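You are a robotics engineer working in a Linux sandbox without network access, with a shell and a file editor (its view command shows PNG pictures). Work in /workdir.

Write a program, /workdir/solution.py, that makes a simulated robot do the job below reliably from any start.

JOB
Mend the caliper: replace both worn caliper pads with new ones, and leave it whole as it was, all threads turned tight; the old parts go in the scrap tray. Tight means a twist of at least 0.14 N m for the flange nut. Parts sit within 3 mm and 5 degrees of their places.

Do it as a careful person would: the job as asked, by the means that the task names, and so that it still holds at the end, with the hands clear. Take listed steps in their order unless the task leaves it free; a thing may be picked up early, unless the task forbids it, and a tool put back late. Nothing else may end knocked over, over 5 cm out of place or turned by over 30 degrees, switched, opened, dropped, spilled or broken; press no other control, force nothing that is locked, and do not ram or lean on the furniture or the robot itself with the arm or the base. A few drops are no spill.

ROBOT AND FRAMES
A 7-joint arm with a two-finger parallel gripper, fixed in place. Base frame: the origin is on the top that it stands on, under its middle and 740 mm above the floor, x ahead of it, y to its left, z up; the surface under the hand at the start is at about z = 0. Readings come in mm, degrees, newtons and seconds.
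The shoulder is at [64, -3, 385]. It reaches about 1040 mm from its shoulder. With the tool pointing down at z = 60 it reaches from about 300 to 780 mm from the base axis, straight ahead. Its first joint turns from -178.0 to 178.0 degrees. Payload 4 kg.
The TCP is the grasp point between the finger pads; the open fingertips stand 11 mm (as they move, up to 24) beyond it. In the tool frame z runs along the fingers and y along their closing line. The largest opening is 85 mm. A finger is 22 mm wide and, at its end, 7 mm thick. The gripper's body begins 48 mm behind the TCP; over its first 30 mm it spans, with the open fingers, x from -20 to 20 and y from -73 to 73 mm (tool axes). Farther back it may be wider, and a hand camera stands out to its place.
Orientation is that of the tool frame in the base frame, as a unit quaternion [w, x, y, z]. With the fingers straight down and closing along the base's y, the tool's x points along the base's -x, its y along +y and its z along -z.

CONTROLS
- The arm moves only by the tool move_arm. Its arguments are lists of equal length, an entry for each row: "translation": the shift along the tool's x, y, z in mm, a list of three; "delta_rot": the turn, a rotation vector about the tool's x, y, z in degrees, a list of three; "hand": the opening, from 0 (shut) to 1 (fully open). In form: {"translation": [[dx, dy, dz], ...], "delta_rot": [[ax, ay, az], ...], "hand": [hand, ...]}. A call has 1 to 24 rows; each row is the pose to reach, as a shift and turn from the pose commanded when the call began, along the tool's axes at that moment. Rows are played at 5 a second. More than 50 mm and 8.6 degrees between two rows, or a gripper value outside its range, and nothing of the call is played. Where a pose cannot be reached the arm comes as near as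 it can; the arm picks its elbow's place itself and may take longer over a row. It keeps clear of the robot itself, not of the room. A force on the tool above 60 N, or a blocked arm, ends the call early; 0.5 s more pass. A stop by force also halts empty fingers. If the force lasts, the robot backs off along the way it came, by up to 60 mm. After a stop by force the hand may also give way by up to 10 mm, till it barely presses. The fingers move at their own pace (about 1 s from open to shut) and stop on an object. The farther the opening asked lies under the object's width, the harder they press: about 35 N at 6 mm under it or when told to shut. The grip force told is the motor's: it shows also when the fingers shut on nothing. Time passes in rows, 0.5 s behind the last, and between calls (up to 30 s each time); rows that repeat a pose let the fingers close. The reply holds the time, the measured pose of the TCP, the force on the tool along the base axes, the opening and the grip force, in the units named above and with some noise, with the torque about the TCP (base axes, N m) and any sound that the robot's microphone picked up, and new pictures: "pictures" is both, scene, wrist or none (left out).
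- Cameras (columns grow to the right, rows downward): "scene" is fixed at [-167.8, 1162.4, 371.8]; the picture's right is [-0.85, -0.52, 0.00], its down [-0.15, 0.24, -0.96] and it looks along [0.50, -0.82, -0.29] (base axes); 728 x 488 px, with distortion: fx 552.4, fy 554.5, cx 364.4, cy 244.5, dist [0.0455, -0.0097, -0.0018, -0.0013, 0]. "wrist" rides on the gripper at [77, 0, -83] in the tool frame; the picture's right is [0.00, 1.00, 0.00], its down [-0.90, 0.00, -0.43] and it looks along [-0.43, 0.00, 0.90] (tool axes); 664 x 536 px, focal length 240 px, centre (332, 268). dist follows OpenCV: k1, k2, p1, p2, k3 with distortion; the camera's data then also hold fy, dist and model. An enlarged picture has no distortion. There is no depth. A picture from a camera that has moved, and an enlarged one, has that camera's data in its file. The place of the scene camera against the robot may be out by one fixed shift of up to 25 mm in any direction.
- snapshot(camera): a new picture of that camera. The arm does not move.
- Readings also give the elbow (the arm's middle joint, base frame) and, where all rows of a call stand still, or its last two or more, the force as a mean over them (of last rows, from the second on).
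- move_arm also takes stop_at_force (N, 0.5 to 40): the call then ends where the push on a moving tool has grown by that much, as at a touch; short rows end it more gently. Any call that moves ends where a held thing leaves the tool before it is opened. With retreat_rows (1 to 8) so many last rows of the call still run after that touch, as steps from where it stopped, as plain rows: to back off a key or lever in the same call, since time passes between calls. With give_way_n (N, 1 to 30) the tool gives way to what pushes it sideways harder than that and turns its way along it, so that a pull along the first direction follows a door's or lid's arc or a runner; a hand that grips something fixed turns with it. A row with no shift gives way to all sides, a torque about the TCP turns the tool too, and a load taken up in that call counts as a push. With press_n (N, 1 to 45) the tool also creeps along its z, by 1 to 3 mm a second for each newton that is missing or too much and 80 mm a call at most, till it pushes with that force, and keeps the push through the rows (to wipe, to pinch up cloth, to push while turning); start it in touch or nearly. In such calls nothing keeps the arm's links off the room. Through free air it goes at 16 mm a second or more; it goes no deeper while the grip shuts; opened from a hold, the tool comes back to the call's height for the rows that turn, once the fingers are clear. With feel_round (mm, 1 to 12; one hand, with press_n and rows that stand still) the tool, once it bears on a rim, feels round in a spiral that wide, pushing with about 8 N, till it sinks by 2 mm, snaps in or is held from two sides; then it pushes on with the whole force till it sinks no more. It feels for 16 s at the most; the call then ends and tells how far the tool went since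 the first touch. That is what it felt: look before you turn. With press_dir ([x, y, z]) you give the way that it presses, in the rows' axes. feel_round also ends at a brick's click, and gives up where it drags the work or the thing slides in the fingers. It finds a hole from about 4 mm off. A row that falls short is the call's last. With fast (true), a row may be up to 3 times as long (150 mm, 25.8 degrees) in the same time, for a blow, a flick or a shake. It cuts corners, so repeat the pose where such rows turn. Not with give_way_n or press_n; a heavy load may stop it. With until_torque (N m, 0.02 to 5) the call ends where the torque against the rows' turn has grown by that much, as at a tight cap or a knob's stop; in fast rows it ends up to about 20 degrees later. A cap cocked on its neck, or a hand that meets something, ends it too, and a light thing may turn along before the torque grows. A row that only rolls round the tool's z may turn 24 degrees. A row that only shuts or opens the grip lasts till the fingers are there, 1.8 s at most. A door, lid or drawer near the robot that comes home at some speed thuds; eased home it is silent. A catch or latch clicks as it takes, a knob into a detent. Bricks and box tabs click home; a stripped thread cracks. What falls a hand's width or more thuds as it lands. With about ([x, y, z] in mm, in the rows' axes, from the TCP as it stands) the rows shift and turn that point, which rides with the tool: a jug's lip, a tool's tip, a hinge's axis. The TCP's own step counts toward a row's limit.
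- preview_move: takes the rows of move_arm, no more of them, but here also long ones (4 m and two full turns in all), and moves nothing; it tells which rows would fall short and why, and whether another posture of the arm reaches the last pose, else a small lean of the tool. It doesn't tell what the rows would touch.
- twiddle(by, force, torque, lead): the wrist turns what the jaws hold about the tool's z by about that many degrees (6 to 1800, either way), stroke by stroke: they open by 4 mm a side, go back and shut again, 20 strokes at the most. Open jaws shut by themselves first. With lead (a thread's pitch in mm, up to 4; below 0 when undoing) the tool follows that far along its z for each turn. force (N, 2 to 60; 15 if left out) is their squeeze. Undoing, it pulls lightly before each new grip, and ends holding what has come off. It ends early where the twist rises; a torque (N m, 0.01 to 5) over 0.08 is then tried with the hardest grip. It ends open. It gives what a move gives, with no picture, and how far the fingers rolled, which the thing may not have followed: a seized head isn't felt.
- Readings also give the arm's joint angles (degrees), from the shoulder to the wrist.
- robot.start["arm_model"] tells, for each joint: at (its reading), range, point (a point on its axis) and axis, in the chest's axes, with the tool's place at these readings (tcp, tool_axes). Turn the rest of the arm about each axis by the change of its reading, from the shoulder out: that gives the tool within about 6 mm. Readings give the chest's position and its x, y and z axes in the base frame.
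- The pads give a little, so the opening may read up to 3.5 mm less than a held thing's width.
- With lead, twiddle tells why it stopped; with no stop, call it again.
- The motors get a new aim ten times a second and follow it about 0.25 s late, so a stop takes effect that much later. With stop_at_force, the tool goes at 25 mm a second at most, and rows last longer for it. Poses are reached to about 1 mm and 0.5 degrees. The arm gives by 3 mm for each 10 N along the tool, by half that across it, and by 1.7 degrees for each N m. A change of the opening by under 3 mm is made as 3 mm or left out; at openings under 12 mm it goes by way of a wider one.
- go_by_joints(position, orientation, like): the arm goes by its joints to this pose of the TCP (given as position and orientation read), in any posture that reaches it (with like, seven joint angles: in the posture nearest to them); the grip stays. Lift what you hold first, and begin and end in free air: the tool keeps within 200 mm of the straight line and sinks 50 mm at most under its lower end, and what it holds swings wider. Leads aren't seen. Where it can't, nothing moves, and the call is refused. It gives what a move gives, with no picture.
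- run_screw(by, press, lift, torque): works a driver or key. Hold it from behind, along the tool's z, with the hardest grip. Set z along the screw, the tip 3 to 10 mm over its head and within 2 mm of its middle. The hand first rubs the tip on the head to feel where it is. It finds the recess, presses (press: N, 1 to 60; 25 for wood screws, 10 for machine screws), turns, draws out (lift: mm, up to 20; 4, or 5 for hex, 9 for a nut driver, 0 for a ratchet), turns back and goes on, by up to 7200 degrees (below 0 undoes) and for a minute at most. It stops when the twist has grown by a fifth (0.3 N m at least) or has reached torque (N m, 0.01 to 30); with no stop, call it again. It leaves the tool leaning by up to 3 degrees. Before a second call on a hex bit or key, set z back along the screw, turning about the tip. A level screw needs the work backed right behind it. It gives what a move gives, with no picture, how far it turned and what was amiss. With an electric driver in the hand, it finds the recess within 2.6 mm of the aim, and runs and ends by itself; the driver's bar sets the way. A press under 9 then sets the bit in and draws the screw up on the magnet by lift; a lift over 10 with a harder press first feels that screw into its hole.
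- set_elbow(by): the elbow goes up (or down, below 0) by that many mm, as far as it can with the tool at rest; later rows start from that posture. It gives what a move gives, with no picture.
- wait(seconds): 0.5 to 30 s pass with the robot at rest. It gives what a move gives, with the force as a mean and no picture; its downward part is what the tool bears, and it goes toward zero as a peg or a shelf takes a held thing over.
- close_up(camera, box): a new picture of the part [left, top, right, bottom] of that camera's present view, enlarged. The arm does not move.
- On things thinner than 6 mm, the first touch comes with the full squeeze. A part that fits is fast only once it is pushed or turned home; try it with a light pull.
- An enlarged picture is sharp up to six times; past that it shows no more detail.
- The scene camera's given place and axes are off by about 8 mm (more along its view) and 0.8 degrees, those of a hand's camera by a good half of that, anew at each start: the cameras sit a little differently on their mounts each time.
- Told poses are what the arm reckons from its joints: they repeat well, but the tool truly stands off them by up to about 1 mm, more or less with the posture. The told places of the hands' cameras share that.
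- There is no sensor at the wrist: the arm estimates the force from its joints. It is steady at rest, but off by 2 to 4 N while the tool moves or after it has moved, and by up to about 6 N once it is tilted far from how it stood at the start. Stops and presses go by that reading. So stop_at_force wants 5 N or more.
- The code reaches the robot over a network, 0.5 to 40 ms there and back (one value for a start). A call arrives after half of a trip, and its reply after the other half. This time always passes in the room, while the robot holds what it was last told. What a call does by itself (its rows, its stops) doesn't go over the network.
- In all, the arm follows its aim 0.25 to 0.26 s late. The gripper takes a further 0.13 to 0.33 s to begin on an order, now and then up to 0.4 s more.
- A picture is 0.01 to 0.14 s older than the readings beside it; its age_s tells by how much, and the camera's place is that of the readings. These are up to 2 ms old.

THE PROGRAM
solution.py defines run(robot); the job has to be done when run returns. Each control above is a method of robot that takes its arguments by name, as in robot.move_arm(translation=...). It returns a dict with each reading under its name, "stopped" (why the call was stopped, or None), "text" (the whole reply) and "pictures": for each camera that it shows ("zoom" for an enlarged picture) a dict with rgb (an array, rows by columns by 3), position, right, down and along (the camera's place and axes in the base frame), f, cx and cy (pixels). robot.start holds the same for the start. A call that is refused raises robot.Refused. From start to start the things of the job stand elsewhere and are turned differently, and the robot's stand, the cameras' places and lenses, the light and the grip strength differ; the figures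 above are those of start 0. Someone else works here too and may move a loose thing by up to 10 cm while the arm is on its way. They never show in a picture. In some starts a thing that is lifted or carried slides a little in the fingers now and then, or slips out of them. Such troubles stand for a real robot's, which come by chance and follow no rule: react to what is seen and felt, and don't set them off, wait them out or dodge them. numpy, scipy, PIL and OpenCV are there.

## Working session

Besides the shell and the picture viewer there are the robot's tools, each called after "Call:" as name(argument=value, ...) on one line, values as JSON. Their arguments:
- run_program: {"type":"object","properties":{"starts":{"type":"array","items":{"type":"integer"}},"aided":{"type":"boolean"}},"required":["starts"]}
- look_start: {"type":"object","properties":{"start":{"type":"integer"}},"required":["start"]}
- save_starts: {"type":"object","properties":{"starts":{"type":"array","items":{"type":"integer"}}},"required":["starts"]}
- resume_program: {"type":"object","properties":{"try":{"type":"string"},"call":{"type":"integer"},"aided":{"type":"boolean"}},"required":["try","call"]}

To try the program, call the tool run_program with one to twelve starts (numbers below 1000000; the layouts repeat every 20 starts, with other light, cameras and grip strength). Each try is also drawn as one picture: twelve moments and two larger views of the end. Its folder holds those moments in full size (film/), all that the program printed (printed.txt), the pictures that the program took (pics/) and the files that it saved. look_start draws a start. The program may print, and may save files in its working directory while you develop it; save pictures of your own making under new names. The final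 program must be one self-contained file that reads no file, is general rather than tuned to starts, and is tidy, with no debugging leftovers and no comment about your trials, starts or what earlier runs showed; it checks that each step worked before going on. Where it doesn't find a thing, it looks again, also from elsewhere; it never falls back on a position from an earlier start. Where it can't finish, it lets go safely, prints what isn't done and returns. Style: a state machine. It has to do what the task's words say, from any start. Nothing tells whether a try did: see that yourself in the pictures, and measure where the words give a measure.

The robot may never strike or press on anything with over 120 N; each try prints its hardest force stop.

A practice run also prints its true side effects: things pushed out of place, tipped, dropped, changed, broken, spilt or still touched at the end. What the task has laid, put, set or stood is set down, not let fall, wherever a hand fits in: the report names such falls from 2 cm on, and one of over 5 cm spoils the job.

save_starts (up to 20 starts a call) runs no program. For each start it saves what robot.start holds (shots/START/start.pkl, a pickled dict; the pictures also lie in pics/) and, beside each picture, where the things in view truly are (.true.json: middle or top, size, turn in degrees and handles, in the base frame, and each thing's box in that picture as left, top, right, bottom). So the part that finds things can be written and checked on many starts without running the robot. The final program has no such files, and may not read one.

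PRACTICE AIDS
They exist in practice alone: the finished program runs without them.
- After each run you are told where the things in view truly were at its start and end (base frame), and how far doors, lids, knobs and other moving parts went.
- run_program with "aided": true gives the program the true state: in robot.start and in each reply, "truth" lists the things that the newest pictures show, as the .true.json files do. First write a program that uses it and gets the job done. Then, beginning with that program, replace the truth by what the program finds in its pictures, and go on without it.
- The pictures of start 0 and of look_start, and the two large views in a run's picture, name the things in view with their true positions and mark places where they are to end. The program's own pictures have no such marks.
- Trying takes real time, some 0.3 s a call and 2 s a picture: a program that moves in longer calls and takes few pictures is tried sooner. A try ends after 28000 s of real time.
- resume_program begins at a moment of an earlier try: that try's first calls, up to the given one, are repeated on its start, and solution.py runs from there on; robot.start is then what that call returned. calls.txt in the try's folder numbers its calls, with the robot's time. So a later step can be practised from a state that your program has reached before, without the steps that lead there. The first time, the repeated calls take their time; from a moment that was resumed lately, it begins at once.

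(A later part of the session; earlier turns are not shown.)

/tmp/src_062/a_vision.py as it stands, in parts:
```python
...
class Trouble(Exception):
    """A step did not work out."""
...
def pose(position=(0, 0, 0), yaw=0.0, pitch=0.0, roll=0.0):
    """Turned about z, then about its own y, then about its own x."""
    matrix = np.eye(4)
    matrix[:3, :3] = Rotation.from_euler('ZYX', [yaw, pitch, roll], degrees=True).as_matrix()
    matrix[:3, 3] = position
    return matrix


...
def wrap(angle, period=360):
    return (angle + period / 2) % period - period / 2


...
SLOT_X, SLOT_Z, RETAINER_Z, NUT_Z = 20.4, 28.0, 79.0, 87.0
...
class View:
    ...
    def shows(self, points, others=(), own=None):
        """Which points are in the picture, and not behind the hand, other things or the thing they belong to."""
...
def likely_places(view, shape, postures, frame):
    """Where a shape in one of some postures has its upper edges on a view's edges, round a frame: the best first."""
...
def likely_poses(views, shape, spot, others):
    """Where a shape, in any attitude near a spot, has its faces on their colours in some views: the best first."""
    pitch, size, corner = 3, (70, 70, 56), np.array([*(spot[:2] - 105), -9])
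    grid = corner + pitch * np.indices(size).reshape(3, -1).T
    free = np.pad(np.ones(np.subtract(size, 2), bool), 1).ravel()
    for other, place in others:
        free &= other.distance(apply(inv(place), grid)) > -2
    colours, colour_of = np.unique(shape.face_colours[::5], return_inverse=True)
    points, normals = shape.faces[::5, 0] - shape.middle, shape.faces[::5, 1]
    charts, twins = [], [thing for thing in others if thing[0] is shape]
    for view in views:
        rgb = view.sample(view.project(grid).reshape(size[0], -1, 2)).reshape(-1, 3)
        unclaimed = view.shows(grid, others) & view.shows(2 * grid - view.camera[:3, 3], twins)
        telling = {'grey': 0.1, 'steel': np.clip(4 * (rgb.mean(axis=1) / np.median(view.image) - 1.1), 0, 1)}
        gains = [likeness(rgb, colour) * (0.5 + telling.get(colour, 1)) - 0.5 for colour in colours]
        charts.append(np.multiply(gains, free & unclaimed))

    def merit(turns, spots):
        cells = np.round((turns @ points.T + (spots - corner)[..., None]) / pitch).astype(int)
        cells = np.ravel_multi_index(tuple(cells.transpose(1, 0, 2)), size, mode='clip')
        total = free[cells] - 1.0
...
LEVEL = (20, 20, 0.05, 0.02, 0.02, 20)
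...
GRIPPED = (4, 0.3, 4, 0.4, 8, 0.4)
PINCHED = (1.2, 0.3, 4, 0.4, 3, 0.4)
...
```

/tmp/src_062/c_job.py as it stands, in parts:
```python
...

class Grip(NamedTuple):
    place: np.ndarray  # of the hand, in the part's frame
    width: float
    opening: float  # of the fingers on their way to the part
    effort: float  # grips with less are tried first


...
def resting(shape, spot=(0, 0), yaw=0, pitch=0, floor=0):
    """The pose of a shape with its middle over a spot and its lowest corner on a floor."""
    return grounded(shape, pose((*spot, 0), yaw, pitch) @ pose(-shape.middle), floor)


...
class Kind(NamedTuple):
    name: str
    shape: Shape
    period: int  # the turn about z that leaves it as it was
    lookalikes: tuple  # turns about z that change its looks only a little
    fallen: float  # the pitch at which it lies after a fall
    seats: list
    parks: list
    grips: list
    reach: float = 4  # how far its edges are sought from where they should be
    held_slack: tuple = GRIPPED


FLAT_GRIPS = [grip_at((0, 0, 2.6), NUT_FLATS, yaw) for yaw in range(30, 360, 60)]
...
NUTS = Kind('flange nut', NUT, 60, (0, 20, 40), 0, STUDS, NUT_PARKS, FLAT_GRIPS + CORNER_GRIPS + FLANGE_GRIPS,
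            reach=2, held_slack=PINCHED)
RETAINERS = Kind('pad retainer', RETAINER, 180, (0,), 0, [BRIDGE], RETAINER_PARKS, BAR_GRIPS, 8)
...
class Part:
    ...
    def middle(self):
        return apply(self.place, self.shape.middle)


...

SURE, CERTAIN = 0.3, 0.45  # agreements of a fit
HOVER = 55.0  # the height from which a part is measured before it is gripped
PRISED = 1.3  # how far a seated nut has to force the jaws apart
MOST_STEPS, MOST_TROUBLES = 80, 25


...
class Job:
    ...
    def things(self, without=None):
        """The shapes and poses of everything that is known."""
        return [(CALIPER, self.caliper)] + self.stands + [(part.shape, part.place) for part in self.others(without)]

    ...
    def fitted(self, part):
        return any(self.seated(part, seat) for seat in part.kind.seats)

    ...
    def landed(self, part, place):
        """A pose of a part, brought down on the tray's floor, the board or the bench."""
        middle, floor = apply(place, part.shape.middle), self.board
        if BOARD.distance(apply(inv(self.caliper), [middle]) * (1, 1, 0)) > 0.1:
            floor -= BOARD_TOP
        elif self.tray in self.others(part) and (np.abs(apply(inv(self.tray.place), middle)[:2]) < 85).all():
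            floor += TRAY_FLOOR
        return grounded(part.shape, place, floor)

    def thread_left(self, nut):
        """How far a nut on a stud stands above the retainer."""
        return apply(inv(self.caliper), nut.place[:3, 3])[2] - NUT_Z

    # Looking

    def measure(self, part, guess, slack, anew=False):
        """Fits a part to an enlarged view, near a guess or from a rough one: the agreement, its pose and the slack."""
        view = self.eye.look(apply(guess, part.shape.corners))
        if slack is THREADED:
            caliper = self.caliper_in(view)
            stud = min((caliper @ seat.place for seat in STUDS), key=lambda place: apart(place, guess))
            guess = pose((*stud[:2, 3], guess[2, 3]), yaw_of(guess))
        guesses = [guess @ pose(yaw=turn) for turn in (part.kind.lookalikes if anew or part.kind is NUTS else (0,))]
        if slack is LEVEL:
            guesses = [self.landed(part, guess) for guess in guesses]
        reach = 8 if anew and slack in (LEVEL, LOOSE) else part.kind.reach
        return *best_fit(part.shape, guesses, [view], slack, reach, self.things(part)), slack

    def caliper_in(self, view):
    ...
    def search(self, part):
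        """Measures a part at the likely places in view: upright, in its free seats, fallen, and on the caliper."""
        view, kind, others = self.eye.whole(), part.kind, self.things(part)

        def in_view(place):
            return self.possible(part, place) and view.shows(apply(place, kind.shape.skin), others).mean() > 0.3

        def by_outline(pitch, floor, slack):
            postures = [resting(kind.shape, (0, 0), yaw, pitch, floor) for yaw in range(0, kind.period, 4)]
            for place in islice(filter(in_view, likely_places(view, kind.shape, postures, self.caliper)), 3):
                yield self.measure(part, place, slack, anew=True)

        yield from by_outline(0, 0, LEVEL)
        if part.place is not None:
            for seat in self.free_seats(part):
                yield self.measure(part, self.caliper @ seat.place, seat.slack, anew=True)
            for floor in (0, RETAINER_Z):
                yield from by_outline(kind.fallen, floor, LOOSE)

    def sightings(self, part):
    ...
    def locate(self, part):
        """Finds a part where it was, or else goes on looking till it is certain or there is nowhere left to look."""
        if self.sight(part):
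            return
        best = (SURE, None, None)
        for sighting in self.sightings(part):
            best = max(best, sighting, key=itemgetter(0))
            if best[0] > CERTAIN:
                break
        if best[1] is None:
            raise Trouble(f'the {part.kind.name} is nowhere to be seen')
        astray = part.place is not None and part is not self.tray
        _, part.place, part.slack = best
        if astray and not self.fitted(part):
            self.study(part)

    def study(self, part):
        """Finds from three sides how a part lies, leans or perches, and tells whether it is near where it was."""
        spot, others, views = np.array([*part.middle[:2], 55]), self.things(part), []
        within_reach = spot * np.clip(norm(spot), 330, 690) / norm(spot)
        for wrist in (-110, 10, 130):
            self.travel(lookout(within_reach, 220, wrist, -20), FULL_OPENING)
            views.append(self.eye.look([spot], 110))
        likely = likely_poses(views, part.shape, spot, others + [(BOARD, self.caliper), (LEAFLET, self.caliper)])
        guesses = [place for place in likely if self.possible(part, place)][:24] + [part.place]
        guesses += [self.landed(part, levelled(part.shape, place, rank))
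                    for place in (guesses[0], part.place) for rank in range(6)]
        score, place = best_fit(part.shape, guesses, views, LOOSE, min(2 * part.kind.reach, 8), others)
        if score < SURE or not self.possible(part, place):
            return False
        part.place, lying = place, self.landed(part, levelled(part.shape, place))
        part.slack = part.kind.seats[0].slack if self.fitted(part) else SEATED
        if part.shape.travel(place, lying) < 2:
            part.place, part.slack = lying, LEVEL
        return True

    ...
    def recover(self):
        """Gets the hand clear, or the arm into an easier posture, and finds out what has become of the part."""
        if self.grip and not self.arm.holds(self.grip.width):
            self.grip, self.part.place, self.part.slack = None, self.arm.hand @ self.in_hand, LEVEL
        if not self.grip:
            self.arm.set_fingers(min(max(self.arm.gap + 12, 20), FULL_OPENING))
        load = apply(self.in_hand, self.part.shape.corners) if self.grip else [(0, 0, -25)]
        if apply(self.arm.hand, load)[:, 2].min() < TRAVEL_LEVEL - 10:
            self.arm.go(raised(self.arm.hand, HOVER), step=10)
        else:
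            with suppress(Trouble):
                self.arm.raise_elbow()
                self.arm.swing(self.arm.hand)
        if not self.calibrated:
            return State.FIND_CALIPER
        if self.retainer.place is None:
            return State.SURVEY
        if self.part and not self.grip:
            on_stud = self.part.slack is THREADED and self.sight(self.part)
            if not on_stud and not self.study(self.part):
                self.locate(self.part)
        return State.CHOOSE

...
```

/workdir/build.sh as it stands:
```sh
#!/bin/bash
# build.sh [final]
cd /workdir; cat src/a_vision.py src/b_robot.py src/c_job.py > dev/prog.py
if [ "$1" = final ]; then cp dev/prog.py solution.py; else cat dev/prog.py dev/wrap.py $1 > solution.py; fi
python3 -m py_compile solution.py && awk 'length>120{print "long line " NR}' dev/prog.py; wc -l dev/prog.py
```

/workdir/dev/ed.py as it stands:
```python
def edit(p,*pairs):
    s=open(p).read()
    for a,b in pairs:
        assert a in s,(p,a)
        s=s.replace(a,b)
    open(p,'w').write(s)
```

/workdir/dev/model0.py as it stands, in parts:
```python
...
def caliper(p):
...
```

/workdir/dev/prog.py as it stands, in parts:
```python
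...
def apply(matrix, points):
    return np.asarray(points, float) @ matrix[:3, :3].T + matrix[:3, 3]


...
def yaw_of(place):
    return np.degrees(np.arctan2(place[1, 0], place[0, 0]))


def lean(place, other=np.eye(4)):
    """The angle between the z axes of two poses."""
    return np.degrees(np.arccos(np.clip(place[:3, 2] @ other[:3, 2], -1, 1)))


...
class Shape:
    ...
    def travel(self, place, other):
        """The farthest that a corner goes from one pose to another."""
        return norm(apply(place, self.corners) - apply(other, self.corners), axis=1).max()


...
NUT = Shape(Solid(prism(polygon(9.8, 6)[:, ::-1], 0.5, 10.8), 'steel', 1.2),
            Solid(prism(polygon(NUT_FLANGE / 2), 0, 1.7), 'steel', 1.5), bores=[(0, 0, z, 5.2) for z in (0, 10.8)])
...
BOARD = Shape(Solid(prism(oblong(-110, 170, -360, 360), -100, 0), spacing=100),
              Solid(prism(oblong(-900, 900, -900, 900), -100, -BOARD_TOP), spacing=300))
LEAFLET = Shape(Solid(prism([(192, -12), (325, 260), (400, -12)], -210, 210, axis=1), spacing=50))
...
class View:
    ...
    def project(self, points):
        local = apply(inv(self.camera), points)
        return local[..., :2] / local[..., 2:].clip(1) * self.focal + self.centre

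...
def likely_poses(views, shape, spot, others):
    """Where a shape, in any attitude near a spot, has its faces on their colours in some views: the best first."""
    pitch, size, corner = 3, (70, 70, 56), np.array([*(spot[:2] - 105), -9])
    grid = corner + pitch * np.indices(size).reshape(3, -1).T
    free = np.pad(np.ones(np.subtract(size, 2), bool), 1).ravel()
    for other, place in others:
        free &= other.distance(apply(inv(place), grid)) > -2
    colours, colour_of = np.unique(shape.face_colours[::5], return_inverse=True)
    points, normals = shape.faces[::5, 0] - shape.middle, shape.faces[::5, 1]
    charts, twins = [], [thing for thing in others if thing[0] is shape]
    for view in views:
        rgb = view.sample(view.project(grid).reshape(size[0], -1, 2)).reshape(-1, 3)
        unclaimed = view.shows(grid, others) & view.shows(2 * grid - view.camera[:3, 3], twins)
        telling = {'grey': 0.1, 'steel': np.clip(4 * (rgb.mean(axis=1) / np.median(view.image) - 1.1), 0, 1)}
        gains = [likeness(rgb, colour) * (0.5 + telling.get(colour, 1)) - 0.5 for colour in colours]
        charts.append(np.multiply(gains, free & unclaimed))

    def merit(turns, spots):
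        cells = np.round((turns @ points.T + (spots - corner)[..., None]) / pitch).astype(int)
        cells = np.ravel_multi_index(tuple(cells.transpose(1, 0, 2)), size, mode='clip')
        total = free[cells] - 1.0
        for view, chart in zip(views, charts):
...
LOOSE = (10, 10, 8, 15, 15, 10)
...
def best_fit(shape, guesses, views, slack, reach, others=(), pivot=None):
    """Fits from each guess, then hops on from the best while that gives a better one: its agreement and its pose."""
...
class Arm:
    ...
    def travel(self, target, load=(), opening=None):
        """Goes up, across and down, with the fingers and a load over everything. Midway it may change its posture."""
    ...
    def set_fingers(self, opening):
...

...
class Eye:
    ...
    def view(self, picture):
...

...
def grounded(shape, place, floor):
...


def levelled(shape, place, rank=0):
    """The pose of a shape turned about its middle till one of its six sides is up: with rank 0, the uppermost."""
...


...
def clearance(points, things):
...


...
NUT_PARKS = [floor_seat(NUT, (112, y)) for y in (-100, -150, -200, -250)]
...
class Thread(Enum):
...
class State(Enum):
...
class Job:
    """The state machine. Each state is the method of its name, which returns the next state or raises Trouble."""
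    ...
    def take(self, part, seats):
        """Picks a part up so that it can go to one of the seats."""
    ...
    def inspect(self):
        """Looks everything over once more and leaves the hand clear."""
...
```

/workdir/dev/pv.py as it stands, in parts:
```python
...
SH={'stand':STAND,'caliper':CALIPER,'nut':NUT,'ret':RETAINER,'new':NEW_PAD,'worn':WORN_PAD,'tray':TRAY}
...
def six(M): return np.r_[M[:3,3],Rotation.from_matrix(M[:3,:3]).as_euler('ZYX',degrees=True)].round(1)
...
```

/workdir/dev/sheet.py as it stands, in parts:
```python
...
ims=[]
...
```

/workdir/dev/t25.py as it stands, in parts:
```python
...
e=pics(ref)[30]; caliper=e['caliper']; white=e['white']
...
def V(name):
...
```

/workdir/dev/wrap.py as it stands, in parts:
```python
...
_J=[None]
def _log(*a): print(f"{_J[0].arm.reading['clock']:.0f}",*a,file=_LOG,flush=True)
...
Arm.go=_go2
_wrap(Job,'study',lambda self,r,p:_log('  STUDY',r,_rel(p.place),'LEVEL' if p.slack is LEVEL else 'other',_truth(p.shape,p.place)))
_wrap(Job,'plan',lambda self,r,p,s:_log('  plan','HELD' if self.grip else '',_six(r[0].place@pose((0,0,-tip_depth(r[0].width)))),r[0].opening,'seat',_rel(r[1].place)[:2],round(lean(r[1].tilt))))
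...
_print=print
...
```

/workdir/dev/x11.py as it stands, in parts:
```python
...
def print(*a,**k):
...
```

View /tmp/m.png

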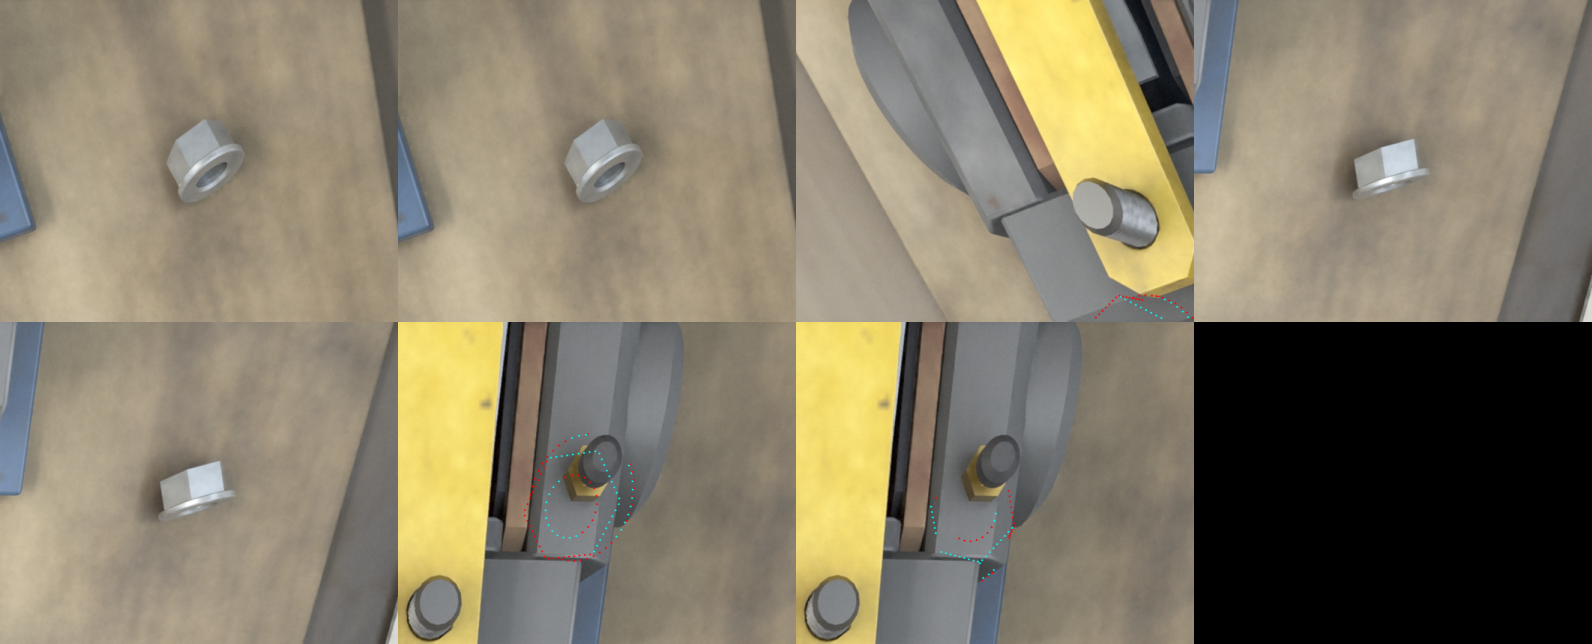

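```bash
cd /workdir/dev; cat > t27.py <<'E'
"""nut studies, offline"""
import t25
from t25 import *
def sets():
    true=np.array([None])
    for names,spot in ((('127_zoom','131_zoom','136_zoom'),(112,-100)),(('156_zoom','161_zoom','165_zoom'),(0,-70)),(('187_zoom','191_zoom','195_zoom'),(0,-70)),(('215_zoom','219_zoom','223_zoom'),(32,-48))):
        yield '1026 '+names[0],[V(n) for n in names],apply(caliper,(*spot,43)),others,caliper,apply(caliper,(114,-98,9))
    for run,n in (('055_start163',48),('058_start182',82),('058_start182',98),('058_start182',110),('058_start186',82),('057_start161',109),('057_start163',32),('057_start173',119),('058_start167',28),('058_start175',93),('058_start179',95),('058_start186',107)):
        vs=[view(run,k) for k in (n,n+1,n+2)]; e=vs[0][1]; f=e['fits'][-1]; v=vs[0][0]
        # the spot is where the optical lines through the pictures' middles meet
        A,b=0,0
        for v,_ in vs:
            d=v.camera[:3,:3]@np.r_[(np.array(v.image.shape[1::-1])/2-v.centre)/v.focal,1]; d/=norm(d); P=np.eye(3)-np.outer(d,d); A=A+P; b=b+P@v.camera[:3,3]
        spot=np.linalg.solve(A,b); spot[2]=55
        oth=[(SH[a],b) for a,b in f[3]]
        nuts=[np.array(t['centre']) for v,x in vs for t in x['truth'] if t['name']=='flange nut']
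        nuts=[c for c in nuts if all(norm(c-apply(p,s.middle))>8 for s,p in oth if s is NUT)]
        yield f'{run} {n}',[v for v,_ in vs],spot,oth,e['caliper'],nuts[0]
def test(lp,only=None):
    for name,views,spot,oth,cal,true in sets():
        if only and not any(o in name for o in only): continue
        t0=time.time(); room=oth+[(BOARD,cal),(LEAFLET,cal)]
        def possible(p):
            pts=apply(p,NUT.skin); return clearance(pts,oth+[(BOARD,cal)])<13 and clearance(pts,room)>-6
        c=[p for p in lp(views,NUT,spot,room) if possible(p)][:24]
        first=[i for i,p in enumerate(c) if norm(apply(p,NUT.middle)-true)<8]
        if not c: print(name,'none'); continue
        g=c+[grounded(NUT,levelled(NUT,c[0],r),12) for r in range(6)]
        s,q=best_fit(NUT,g,views,LOOSE,4,oth)
        print(name,'off spot',(true-spot)[:2].round(),f'{s:.2f}',six(inv(cal)@q),'err',(apply(q,NUT.middle)-true).round(1),round(lean(q)),len(c),first[:3],len(first),f'{time.time()-t0:.0f}s',flush=True)
if __name__=='__main__': test(likely_poses)
E
python3 t27.py 2>&1 | sed -E 's/ +/ /g'
```

```text
1026 127_zoom none
1026 156_zoom off spot [114. -28.] 0.41 [ -35.2 -46.1 60. -179.2 28.7 -81.3] err [-149.6 46.6 51.7] 82 24 [] 0 13s
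1026 187_zoom off spot [114. -28.] 0.30 [ -36.9 -42.9 76.1 -156.2 -59.3 -21.3] err [-146.2 55. 69.6] 62 24 [] 0 11s
1026 215_zoom off spot [ 82. -50.] 0.57 [ 116.1 -101.9 10.6 104.9 -71.9 -179.2] err [ 0.7 1.1 -0.1] 108 24 [0, 1, 2] 22 12s
055_start163 48 off spot [-3. 7.] 0.65 [ -24.2 68.6 84.9 5.6 -1.8 -178.7] err [-0.4 -0.5 -0.8] 178 24 [0, 1, 2] 24 12s
058_start182 82 none
058_start182 98 off spot [126. 15.] 0.37 [-29.9 -48.2 67.5 93.7 -3.5 -57.1] err [-162.6 6. 63.8] 57 24 [] 0 14s
058_start182 110 none
058_start186 82 none
057_start161 109 off spot [ 0. -0.] 0.64 [ 0.2 -69.8 96.6 -118.3 -0.4 -0.2] err [ 0.2 -0.3 0.7] 0 24 [0, 1, 2] 24 11s
057_start163 32 off spot [1. 1.] 0.30 [ 191.7 -139.9 9.3 -94.6 24.4 -88.2] err [ 84.9 -41.6 3.2] 88 24 [] 0 14s
057_start173 119 off spot [-0. 0.] 0.61 [ 0.1 70.4 96.6 55.6 0.4 -0.3] err [ 0.2 -0.5 0.5] 0 24 [0, 1, 2] 24 12s
058_start167 28 none
058_start175 93 off spot [0. 1.] 0.60 [ 0.2 -69.9 96.3 174.2 1.1 0.1] err [0.6 0. 0.6] 1 24 [0, 1, 2] 24 12s
058_start179 95 off spot [ 1. -1.] 0.61 [ 0.4 70.1 96.4 -2.6 -0.1 0.3] err [-0.1 -0.2 0.5] 0 24 [0, 1, 2] 24 12s
058_start186 107 off spot [ 0. -1.] 0.68 [ 111.1 -151.3 1.7 -59.9 -0.3 -0.4] err [-0.4 -0.4 0.2] 0 3 [0, 1, 2] 3 12s
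```

```bash
cd /workdir/dev; cat > t28.py <<'E'
from t27 import *
import inspect,prog
src=inspect.getsource(prog.likely_poses)
def variant(*subs):
    s=src
    for a,b in subs:
        assert a in s,a; s=s.replace(a,b)
    g=dict(vars(prog)); exec(s,g); return g['likely_poses']
mask=("if thing[0] is shape]","if thing[0] in (shape, LEAFLET)]")
old="np.clip(4 * (rgb.mean(axis=1) / np.median(view.image) - 1.1), 0, 1)"
sal=lambda k,a,b:(old,f"np.clip((norm(np.log((rgb+20)/(cv2.remap(np.float32(cv2.medianBlur(np.uint8(view.image),{k})),np.float32(view.project(grid).reshape(size[0], -1, 2)),None,cv2.INTER_NEAREST).reshape(-1,3)+20)),axis=1)-{a})/{b},0,1)")
V_={'mask':variant(mask),'sal':variant(mask,sal(81,.05,.2)),'salonly':variant(sal(81,.05,.2))}
test(V_[sys.argv[1]])
E
(python3 t28.py mask > /tmp/o1 2>&1 &) ; python3 t28.py sal > /tmp/o2 2>&1; sleep 5; for f in /tmp/o1 /tmp/o2; do sed -E 's/ +/ /g' $f; echo; done
```

```text
1026 127_zoom off spot [2. 2.] 0.60 [ 116.5 -101.4 10. 10.2 25.1 -105. ] err [ 1. 1.6 -0.2] 104 24 [0, 1, 2] 24 35s
1026 156_zoom off spot [114. -28.] 0.31 [ -27.8 -41.5 82. 91.7 5.9 -115.9] err [-146.6 56.1 70.6] 116 24 [] 0 33s
1026 187_zoom off spot [114. -28.] 0.31 [-36.8 -42.7 75.9 42.7 53.3 35.6] err [-146.1 55.4 69.5] 61 24 [] 0 31s
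1026 215_zoom off spot [ 82. -50.] 0.56 [ 116. -101.8 10.6 6.4 29.2 -110.4] err [ 0.6 1.1 -0. ] 108 24 [0, 1, 2] 24 24s
055_start163 48 off spot [-3. 7.] 0.63 [-24.2 68.7 84.8 86.2 -0. 179.9] err [-0.5 -0.6 -0.8] 180 24 [0, 1, 2] 24 33s
058_start182 82 off spot [-64. -56.] 0.67 [ 47.9 -154.7 0.9 -173.8 -1.2 0.6] err [-0.4 -0.1 -0.3] 1 24 [0, 1, 2] 24 36s
058_start182 98 off spot [126. 15.] 0.47 [-42.4 -46.4 65.3 69.4 -46.1 115.7] err [-165.4 8.2 57.1] 108 24 [] 0 35s
058_start182 110 off spot [1. 1.] 0.63 [ 127.6 -55.2 11.6 -34.4 -1.2 -179.4] err [-0.5 -0.9 -0.4] 179 24 [0, 1, 2] 24 34s
058_start186 82 off spot [-54. -35.] 0.69 [ 57.8 -134. 1.2 56.4 1.2 0.7] err [-0.7 -0.1 -0.3] 1 24 [0, 1, 2] 24 41s
057_start161 109 off spot [ 0. -0.] 0.64 [ 0.2 -69.8 96.6 -177.8 -0.2 0.4] err [ 0.2 -0.3 0.7] 0 24 [0, 1, 2] 24 29s
057_start163 32 off spot [1. 1.] 0.66 [ 111.9 -99.5 1.3 -175.7 0.3 0.6] err [-0.3 -0.8 0.4] 1 24 [0, 1, 2] 24 34s
057_start173 119 off spot [-0. 0.] 0.60 [ 0.1 70.4 96.6 -64.2 -0.4 -0.3] err [ 0.2 -0.5 0.5] 0 24 [0, 1, 2] 24 34s
058_start167 28 off spot [-1. 0.] 0.59 [ 112.4 -101.2 3. 1. 1.2 -0.4] err [-0.4 -0.2 2.1] 1 24 [0, 1, 2] 24 33s
058_start175 93 off spot [0. 1.] 0.60 [ 0.3 -69.9 96.3 -65.9 -0.7 1.2] err [0.6 0. 0.6] 1 24 [0, 1, 2] 24 24s
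058_start179 95 off spot [ 1. -1.] 0.61 [ 0.4 70. 96.4 177.3 0.2 0.2] err [-0.1 -0.2 0.5] 0 24 [0, 1, 2] 24 31s
058_start186 107 off spot [ 0. -1.] 0.68 [ 111.1 -151.3 1.7 -120.3 -0.4 0. ] err [-0.4 -0.4 0.2] 0 24 [0, 1, 2] 24 33s

1026 127_zoom off spot [2. 2.] 0.30 [ 25.8 -65.1 77.2 51.5 56.8 -1. ] err [-85.5 36.5 71.2] 57 24 [] 0 37s
1026 156_zoom off spot [114. -28.] 0.31 [ -27.7 -41.6 81.9 57.2 50.9 -134.1] err [-146.5 56.1 70.6] 116 24 [] 0 35s
1026 187_zoom off spot [114. -28.] 0.30 [ -28. -42. 81. 62.8 51.2 -132.1] err [-146.9 55.3 69.7] 115 24 [] 0 35s
1026 215_zoom off spot [ 82. -50.] 0.56 [ 116.1 -101.6 10.8 8. 28. -109.7] err [0.6 1.3 0.1] 107 24 [0, 1, 3] 11 26s
055_start163 48 off spot [-3. 7.] 0.48 [-25.5 67.2 80.3 -81.9 -15.1 -24.6] err [ 0.2 -0.5 4.7] 29 21 [0, 1, 2] 21 33s
058_start182 82 off spot [-64. -56.] 0.67 [ 48. -154.7 0.9 6.8 0.9 -0.7] err [-0.3 -0.1 -0.3] 1 24 [0, 1, 2] 21 29s
058_start182 98 off spot [126. 15.] 0.43 [ 30.6 -37.1 65.4 -107. -10.4 -51.1] err [-93.4 16.8 62.1] 52 24 [] 0 34s
058_start182 110 off spot [1. 1.] 0.63 [ 127.6 -55.2 11.4 -154.1 0.4 179.5] err [-0.5 -0.9 -0.6] 179 24 [0, 1, 2] 24 34s
058_start186 82 off spot [-54. -35.] 0.68 [ 57.8 -134. 1.2 -123.7 -1.3 -0.6] err [-0.7 -0.1 -0.3] 1 24 [0, 1, 2] 18 42s
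057_start161 109 off spot [ 0. -0.] 0.54 [ 1.3 -67.7 103.1 150.4 -0.3 -137.7] err [-0.5 -1.3 -2.1] 138 24 [0, 1, 2] 24 27s
057_start163 32 off spot [1. 1.] 0.66 [111.9 -99.5 1.2 3.2 -0.3 -0.4] err [-0.3 -0.7 0.4] 0 24 [0, 1, 2] 18 33s
057_start173 119 off spot [-0. 0.] 0.61 [ 0.1 70.4 96.6 -64.9 -0.3 -0.1] err [ 0.2 -0.5 0.5] 0 24 [0, 1, 2] 24 36s
058_start167 28 off spot [-1. 0.] 0.61 [ 112.6 -101.1 1.9 -60.5 0.5 -2.9] err [-0. -0.1 1. ] 3 24 [0, 1, 2] 14 33s
058_start175 93 off spot [0. 1.] 0.47 [ 2. -70.2 97.3 -138.7 33.8 28.3] err [-1.2 -0.1 0.1] 43 24 [0, 1, 2] 24 34s
058_start179 95 off spot [ 1. -1.] 0.61 [ 0.4 70. 96.4 177.2 0.2 -0. ] err [-0.1 -0.2 0.5] 0 24 [0, 1, 2] 24 25s
058_start186 107 off spot [ 0. -1.] 0.68 [ 111.1 -151.3 1.7 -60. -0.2 -0.3] err [-0.4 -0.4 0.2] 0 24 [0, 1, 2] 24 30s
```

```bash
cd /workdir; python3 - <<'E'
import sys; sys.path.insert(0,'dev')
from ed import edit
edit('src/a_vision.py',
("    charts, twins = [], [thing for thing in others if thing[0] is shape]\n",
 "    charts, decoys = [], [thing for thing in others if thing[0] in (shape, LEAFLET)]\n"),
("view.shows(2 * grid - view.camera[:3, 3], twins)","view.shows(2 * grid - view.camera[:3, 3], decoys)"))
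edit('src/c_job.py',
("""class Grip(NamedTuple):
""","""SURE, CERTAIN = 0.3, 0.45  # agreements of a fit


class Grip(NamedTuple):
"""),
("""SURE, CERTAIN = 0.3, 0.45  # agreements of a fit
HOVER""","HOVER"),
("""    held_slack: tuple = GRIPPED
""","""    held_slack: tuple = GRIPPED
    distinct: float = SURE  # the agreement that it takes to tell it from the caliper
"""),
("reach=2, held_slack=PINCHED)","reach=2, held_slack=PINCHED, distinct=0.5)"),
("""        return grounded(part.shape, place, floor)

""","""        return grounded(part.shape, place, floor)

    def tumbled(self, part, places):
        \"\"\"Some poses of a part, each landed on all its six sides.\"\"\"
        return [self.landed(part, levelled(part.shape, place, rank)) for place in places for rank in range(6)]

"""),
("""            guesses = [self.landed(part, guess) for guess in guesses]
""","""            guesses = [self.landed(part, guess) for guess in guesses]
        elif slack is LOOSE and anew:
            guesses = self.tumbled(part, guesses)
"""),
("""upright, in its free seats, fallen, and on the caliper.\"\"\"""","""upright, in its free seats, and fallen.\"\"\""""),
("""        def by_outline(pitch, floor, slack):
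            postures = [resting(kind.shape, (0, 0), yaw, pitch, floor) for yaw in range(0, kind.period, 4)]
""","""        def by_outline(pitch, slack):
            postures = [resting(kind.shape, (0, 0), yaw, pitch) for yaw in range(0, kind.period, 4)]
"""),
("by_outline(0, 0, LEVEL)","by_outline(0, LEVEL)"),
("""            for floor in (0, RETAINER_Z):
                yield from by_outline(kind.fallen, floor, LOOSE)
""","""            yield from by_outline(kind.fallen, LOOSE)
"""),
("""        if best[1] is None:
            raise Trouble(f'the {part.kind.name} is nowhere to be seen')
        astray = part.place is not None and part is not self.tray
        _, part.place, part.slack = best
        if astray and not self.fitted(part):
            self.study(part)

    def study(self, part):
        \"\"\"Finds from three sides how a part lies, leans or perches, and tells whether it is near where it was.\"\"\"
        spot, others, views = np.array([*part.middle[:2], 55]), self.things(part), []
""","""        found, astray = best[0] > SURE, part.place is not None and part is not self.tray
        if found:
            _, part.place, part.slack = best
        if astray and not (found and self.fitted(part)):
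            found |= self.study(part, part.middle) or self.study(part, self.caliper[:3, 3])
        if not found:
            raise Trouble(f'the {part.kind.name} is nowhere to be seen')

    def study(self, part, near):
        \"\"\"Finds from three sides how a part lies, leans or perches, and tells whether it is near a point at all.\"\"\"
        spot, others, views = np.array([*near[:2], 55]), self.things(part), []
"""),
("""        guesses += [self.landed(part, levelled(part.shape, place, rank))
                    for place in (guesses[0], part.place) for rank in range(6)]
""","""        guesses += self.tumbled(part, (guesses[0], part.place))
"""),
("if score < SURE or not self.possible(part, place):","if score < part.kind.distinct or not self.possible(part, place):"),
("not self.study(self.part):","not self.study(self.part, self.part.middle):"))
edit('dev/wrap.py',("lambda self,r,p:_log('  STUDY'","lambda self,r,p,n:_log('  STUDY'"))
E
./build.sh; cd dev; cat > t29.py <<'E'
from t27 import *
# a: the search's single-view fits with tumbled guesses
for w,z,zl in (('143_wrist','148_zoom',0),('202_wrist','207_zoom',0)):
    v=V(w); postures=[resting(NUT,(0,0),yaw) for yaw in range(0,60,4)]
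    p=[p for p in likely_places(v,NUT,postures,caliper) if norm(apply(inv(caliper),p[:3,3])[:2]-(114,-98))<12][0]
    g=[grounded(NUT,levelled(NUT,p@pose(yaw=t),r),12) for t in (0,20,40) for r in range(6)]
    t0=time.time(); s,q=best_fit(NUT,g,[V(z)],LOOSE,8,others); print(w,round(s,2),six(inv(caliper)@q),round(lean(q)),round(time.time()-t0,1),flush=True)
# b: false scores of other kinds round the caliper
for name,views,spot,oth,cal,true in sets():
    if not any(k in name for k in ('156_zoom','175 93','161 109','182 98')): continue
    for kind in ('ret','worn','new'):
        sh=SH[kind]; room=oth+[(BOARD,cal),(LEAFLET,cal)]
        def possible(p):
            pts=apply(p,sh.skin); return clearance(pts,oth+[(BOARD,cal)])<13 and clearance(pts,room)>-6
        c=[p for p in likely_poses(views,sh,spot,room) if possible(p)][:24]
        if not c: print(name,kind,'none'); continue
        s,q=best_fit(sh,c,views,LOOSE,8,oth); print(name,kind,round(s,2),six(inv(cal)@q),possible(q),flush=True)
E
python3 t29.py 2>&1 | sed -E 's/ +/ /g'
```

```text
1518 dev/prog.py
143_wrist 0.73 [ 115.3 -102.1 14. -75. 75.2 -179.9] 105 0.8
202_wrist 0.7 [ 115.1 -100.7 11.2 13.1 29. -99. ] 98 0.8
1026 156_zoom ret 0.53 [ -0.3 2.1 79.3 179.7 0.7 0.9] True
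1026 156_zoom worn 0.12 [-20.2 -52.2 74.6 1.7 6.8 -84.4] False
1026 156_zoom new 0.04 [ 48.7 -154.1 124.7 -89. -8. 167.7] False
058_start182 98 ret 0.14 [ -0.4 -41.6 90.7 178.8 65.2 -1.4] True
058_start182 98 worn 0.1 [-42.2 -21.5 125.9 179.9 -26.5 168.9] True
058_start182 98 new 0.17 [ -22.1 -0.1 72.8 -178.1 -16.8 -24. ] False
057_start161 109 ret 0.42 [ -4. 3.8 75.4 -177.7 85.6 2.5] False
057_start161 109 worn 0.03 [ 85.7 -147.5 67.1 -8.8 -0.3 -90.8] True
057_start161 109 new 0.44 [ -19.7 0.7 28.2 -179.9 -0.3 -0.2] False
058_start175 93 ret 0.36 [ 1.5 0.5 80.1 -179.7 23.6 -0.3] True
058_start175 93 worn 0.04 [63.9 26.1 65. 0.6 0.8 90.9] True
058_start175 93 new 0.59 [ -19.6 0.3 27.8 -180. -0.3 0.1] False
```

```bash
cd /workdir; tail -1 runs/062_start1029/calls.txt; python3 dev/sheet.py 062_start1029 205 480
```

```text
497 1030.8 s move_arm
44
```

View /tmp/m.png

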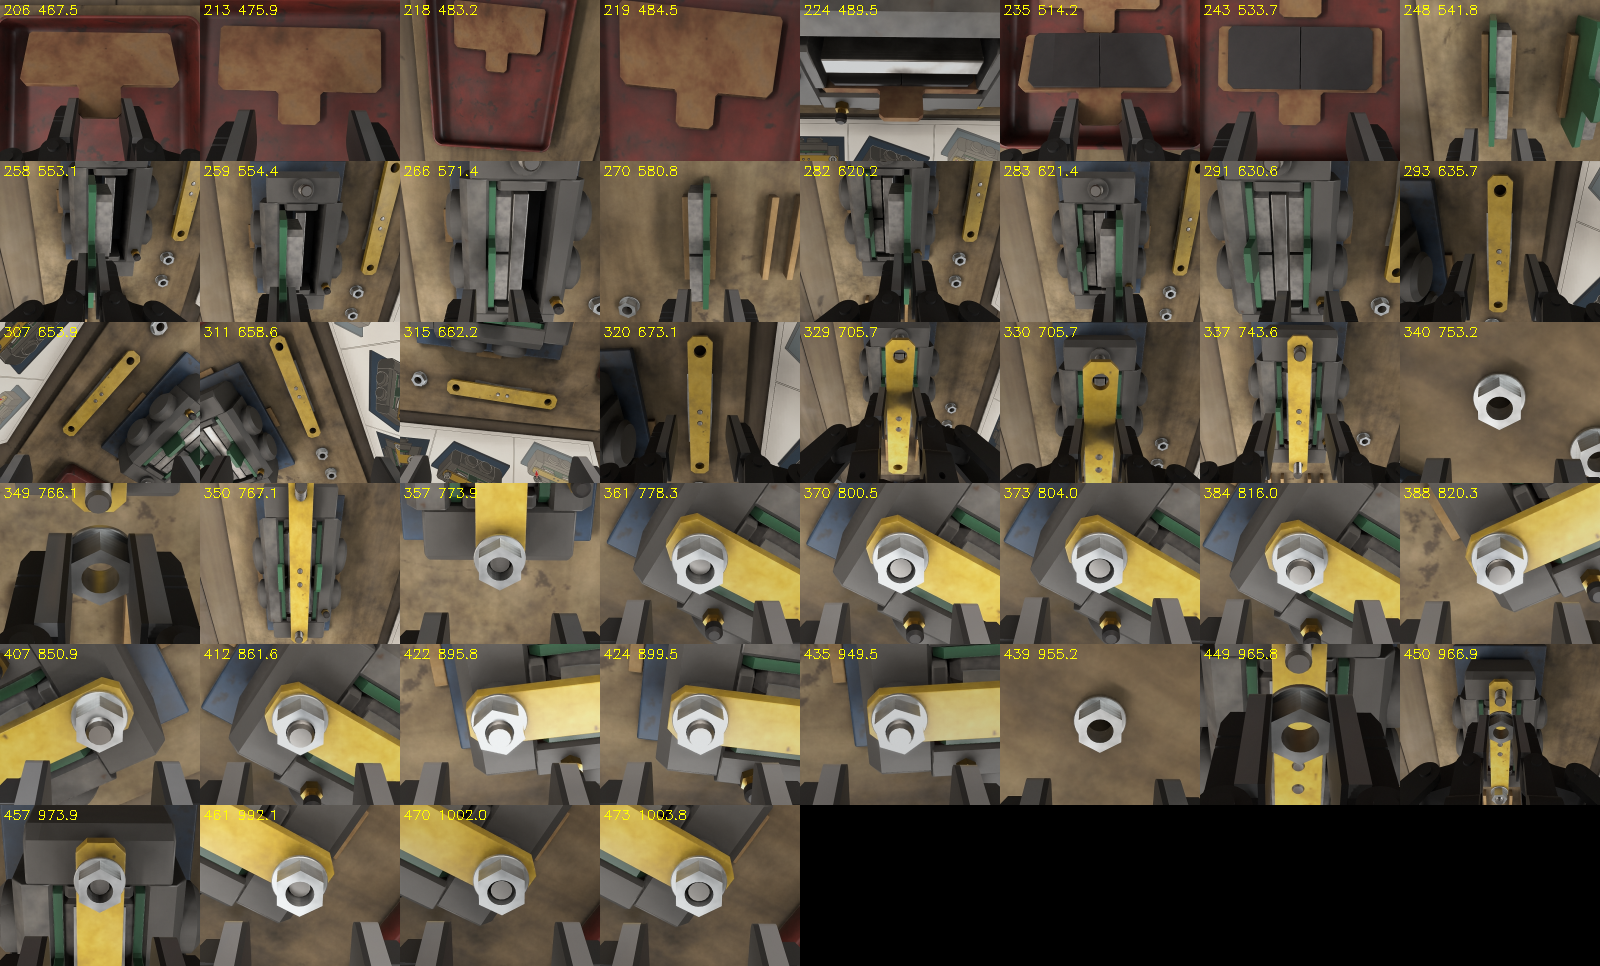

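```bash
cd /workdir; cat > dev/x13.py <<'E'
_n=[0]; _rng=[None]; _undone=[False]; _steps=[0]
def _choose2(self):
    nut=self.part=self.nuts[0]; _steps[0]+=1
    if _rng[0] is None: _rng[0]=np.random.default_rng(int(abs(self.caliper[0,3])*1e4))
    rng=_rng[0]
    if not _undone[0]:
        if nut.thread is not Thread.FREE: return State.UNDO_NUT
        _undone[0]=True
    if _steps[0]>9: _print('TOO MANY STEPS'); return State.DONE
    if self.fitted(nut) and not self.grip:
        if _n[0]>=3: _print('REACHED'); return State.DONE
        _n[0]+=1; _steps[0]=0
        self.take(nut,[s._replace(place=self.caliper@s.place) for s in NUT_PARKS[:1]])
        share=rng.uniform(0,1.5); x,y=np.array([0,-70])+min(share,1)*np.array([112,-40])
        h=rng.uniform(112,130) if share<1 else rng.uniform(30,120)
        hand=pose(apply(self.caliper,(x,y,h)),yaw_of(self.arm.hand)+rng.uniform(-20,20),rng.uniform(-15,15),rng.uniform(-8,8))
        self.travel(hand@pose((0,0,20)))
        with suppress(Trouble): self.arm.set_fingers(self.arm.gap+6)
        with suppress(Trouble): self.arm.set_fingers(0)
        raise Trouble(f'INJECTED at {x:.0f} {y:.0f} {h:.0f}')
    return State.INSTALL
Job.choose=_choose2
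MOST_TROUBLES=12
_last=[None,0]
def print(*a,**k):
    if 'file' in k: return _print(*a,**k)
    _log('!!',*a); _last[1]=_last[1]+1 if a==_last[0] else 0; _last[0]=a
    if _last[1]<2: _print(*a,**k)
    if _last[1]>=2: _J[0].troubles=99
E
./build.sh dev/x13.py
```

```text
1518 dev/prog.py
```

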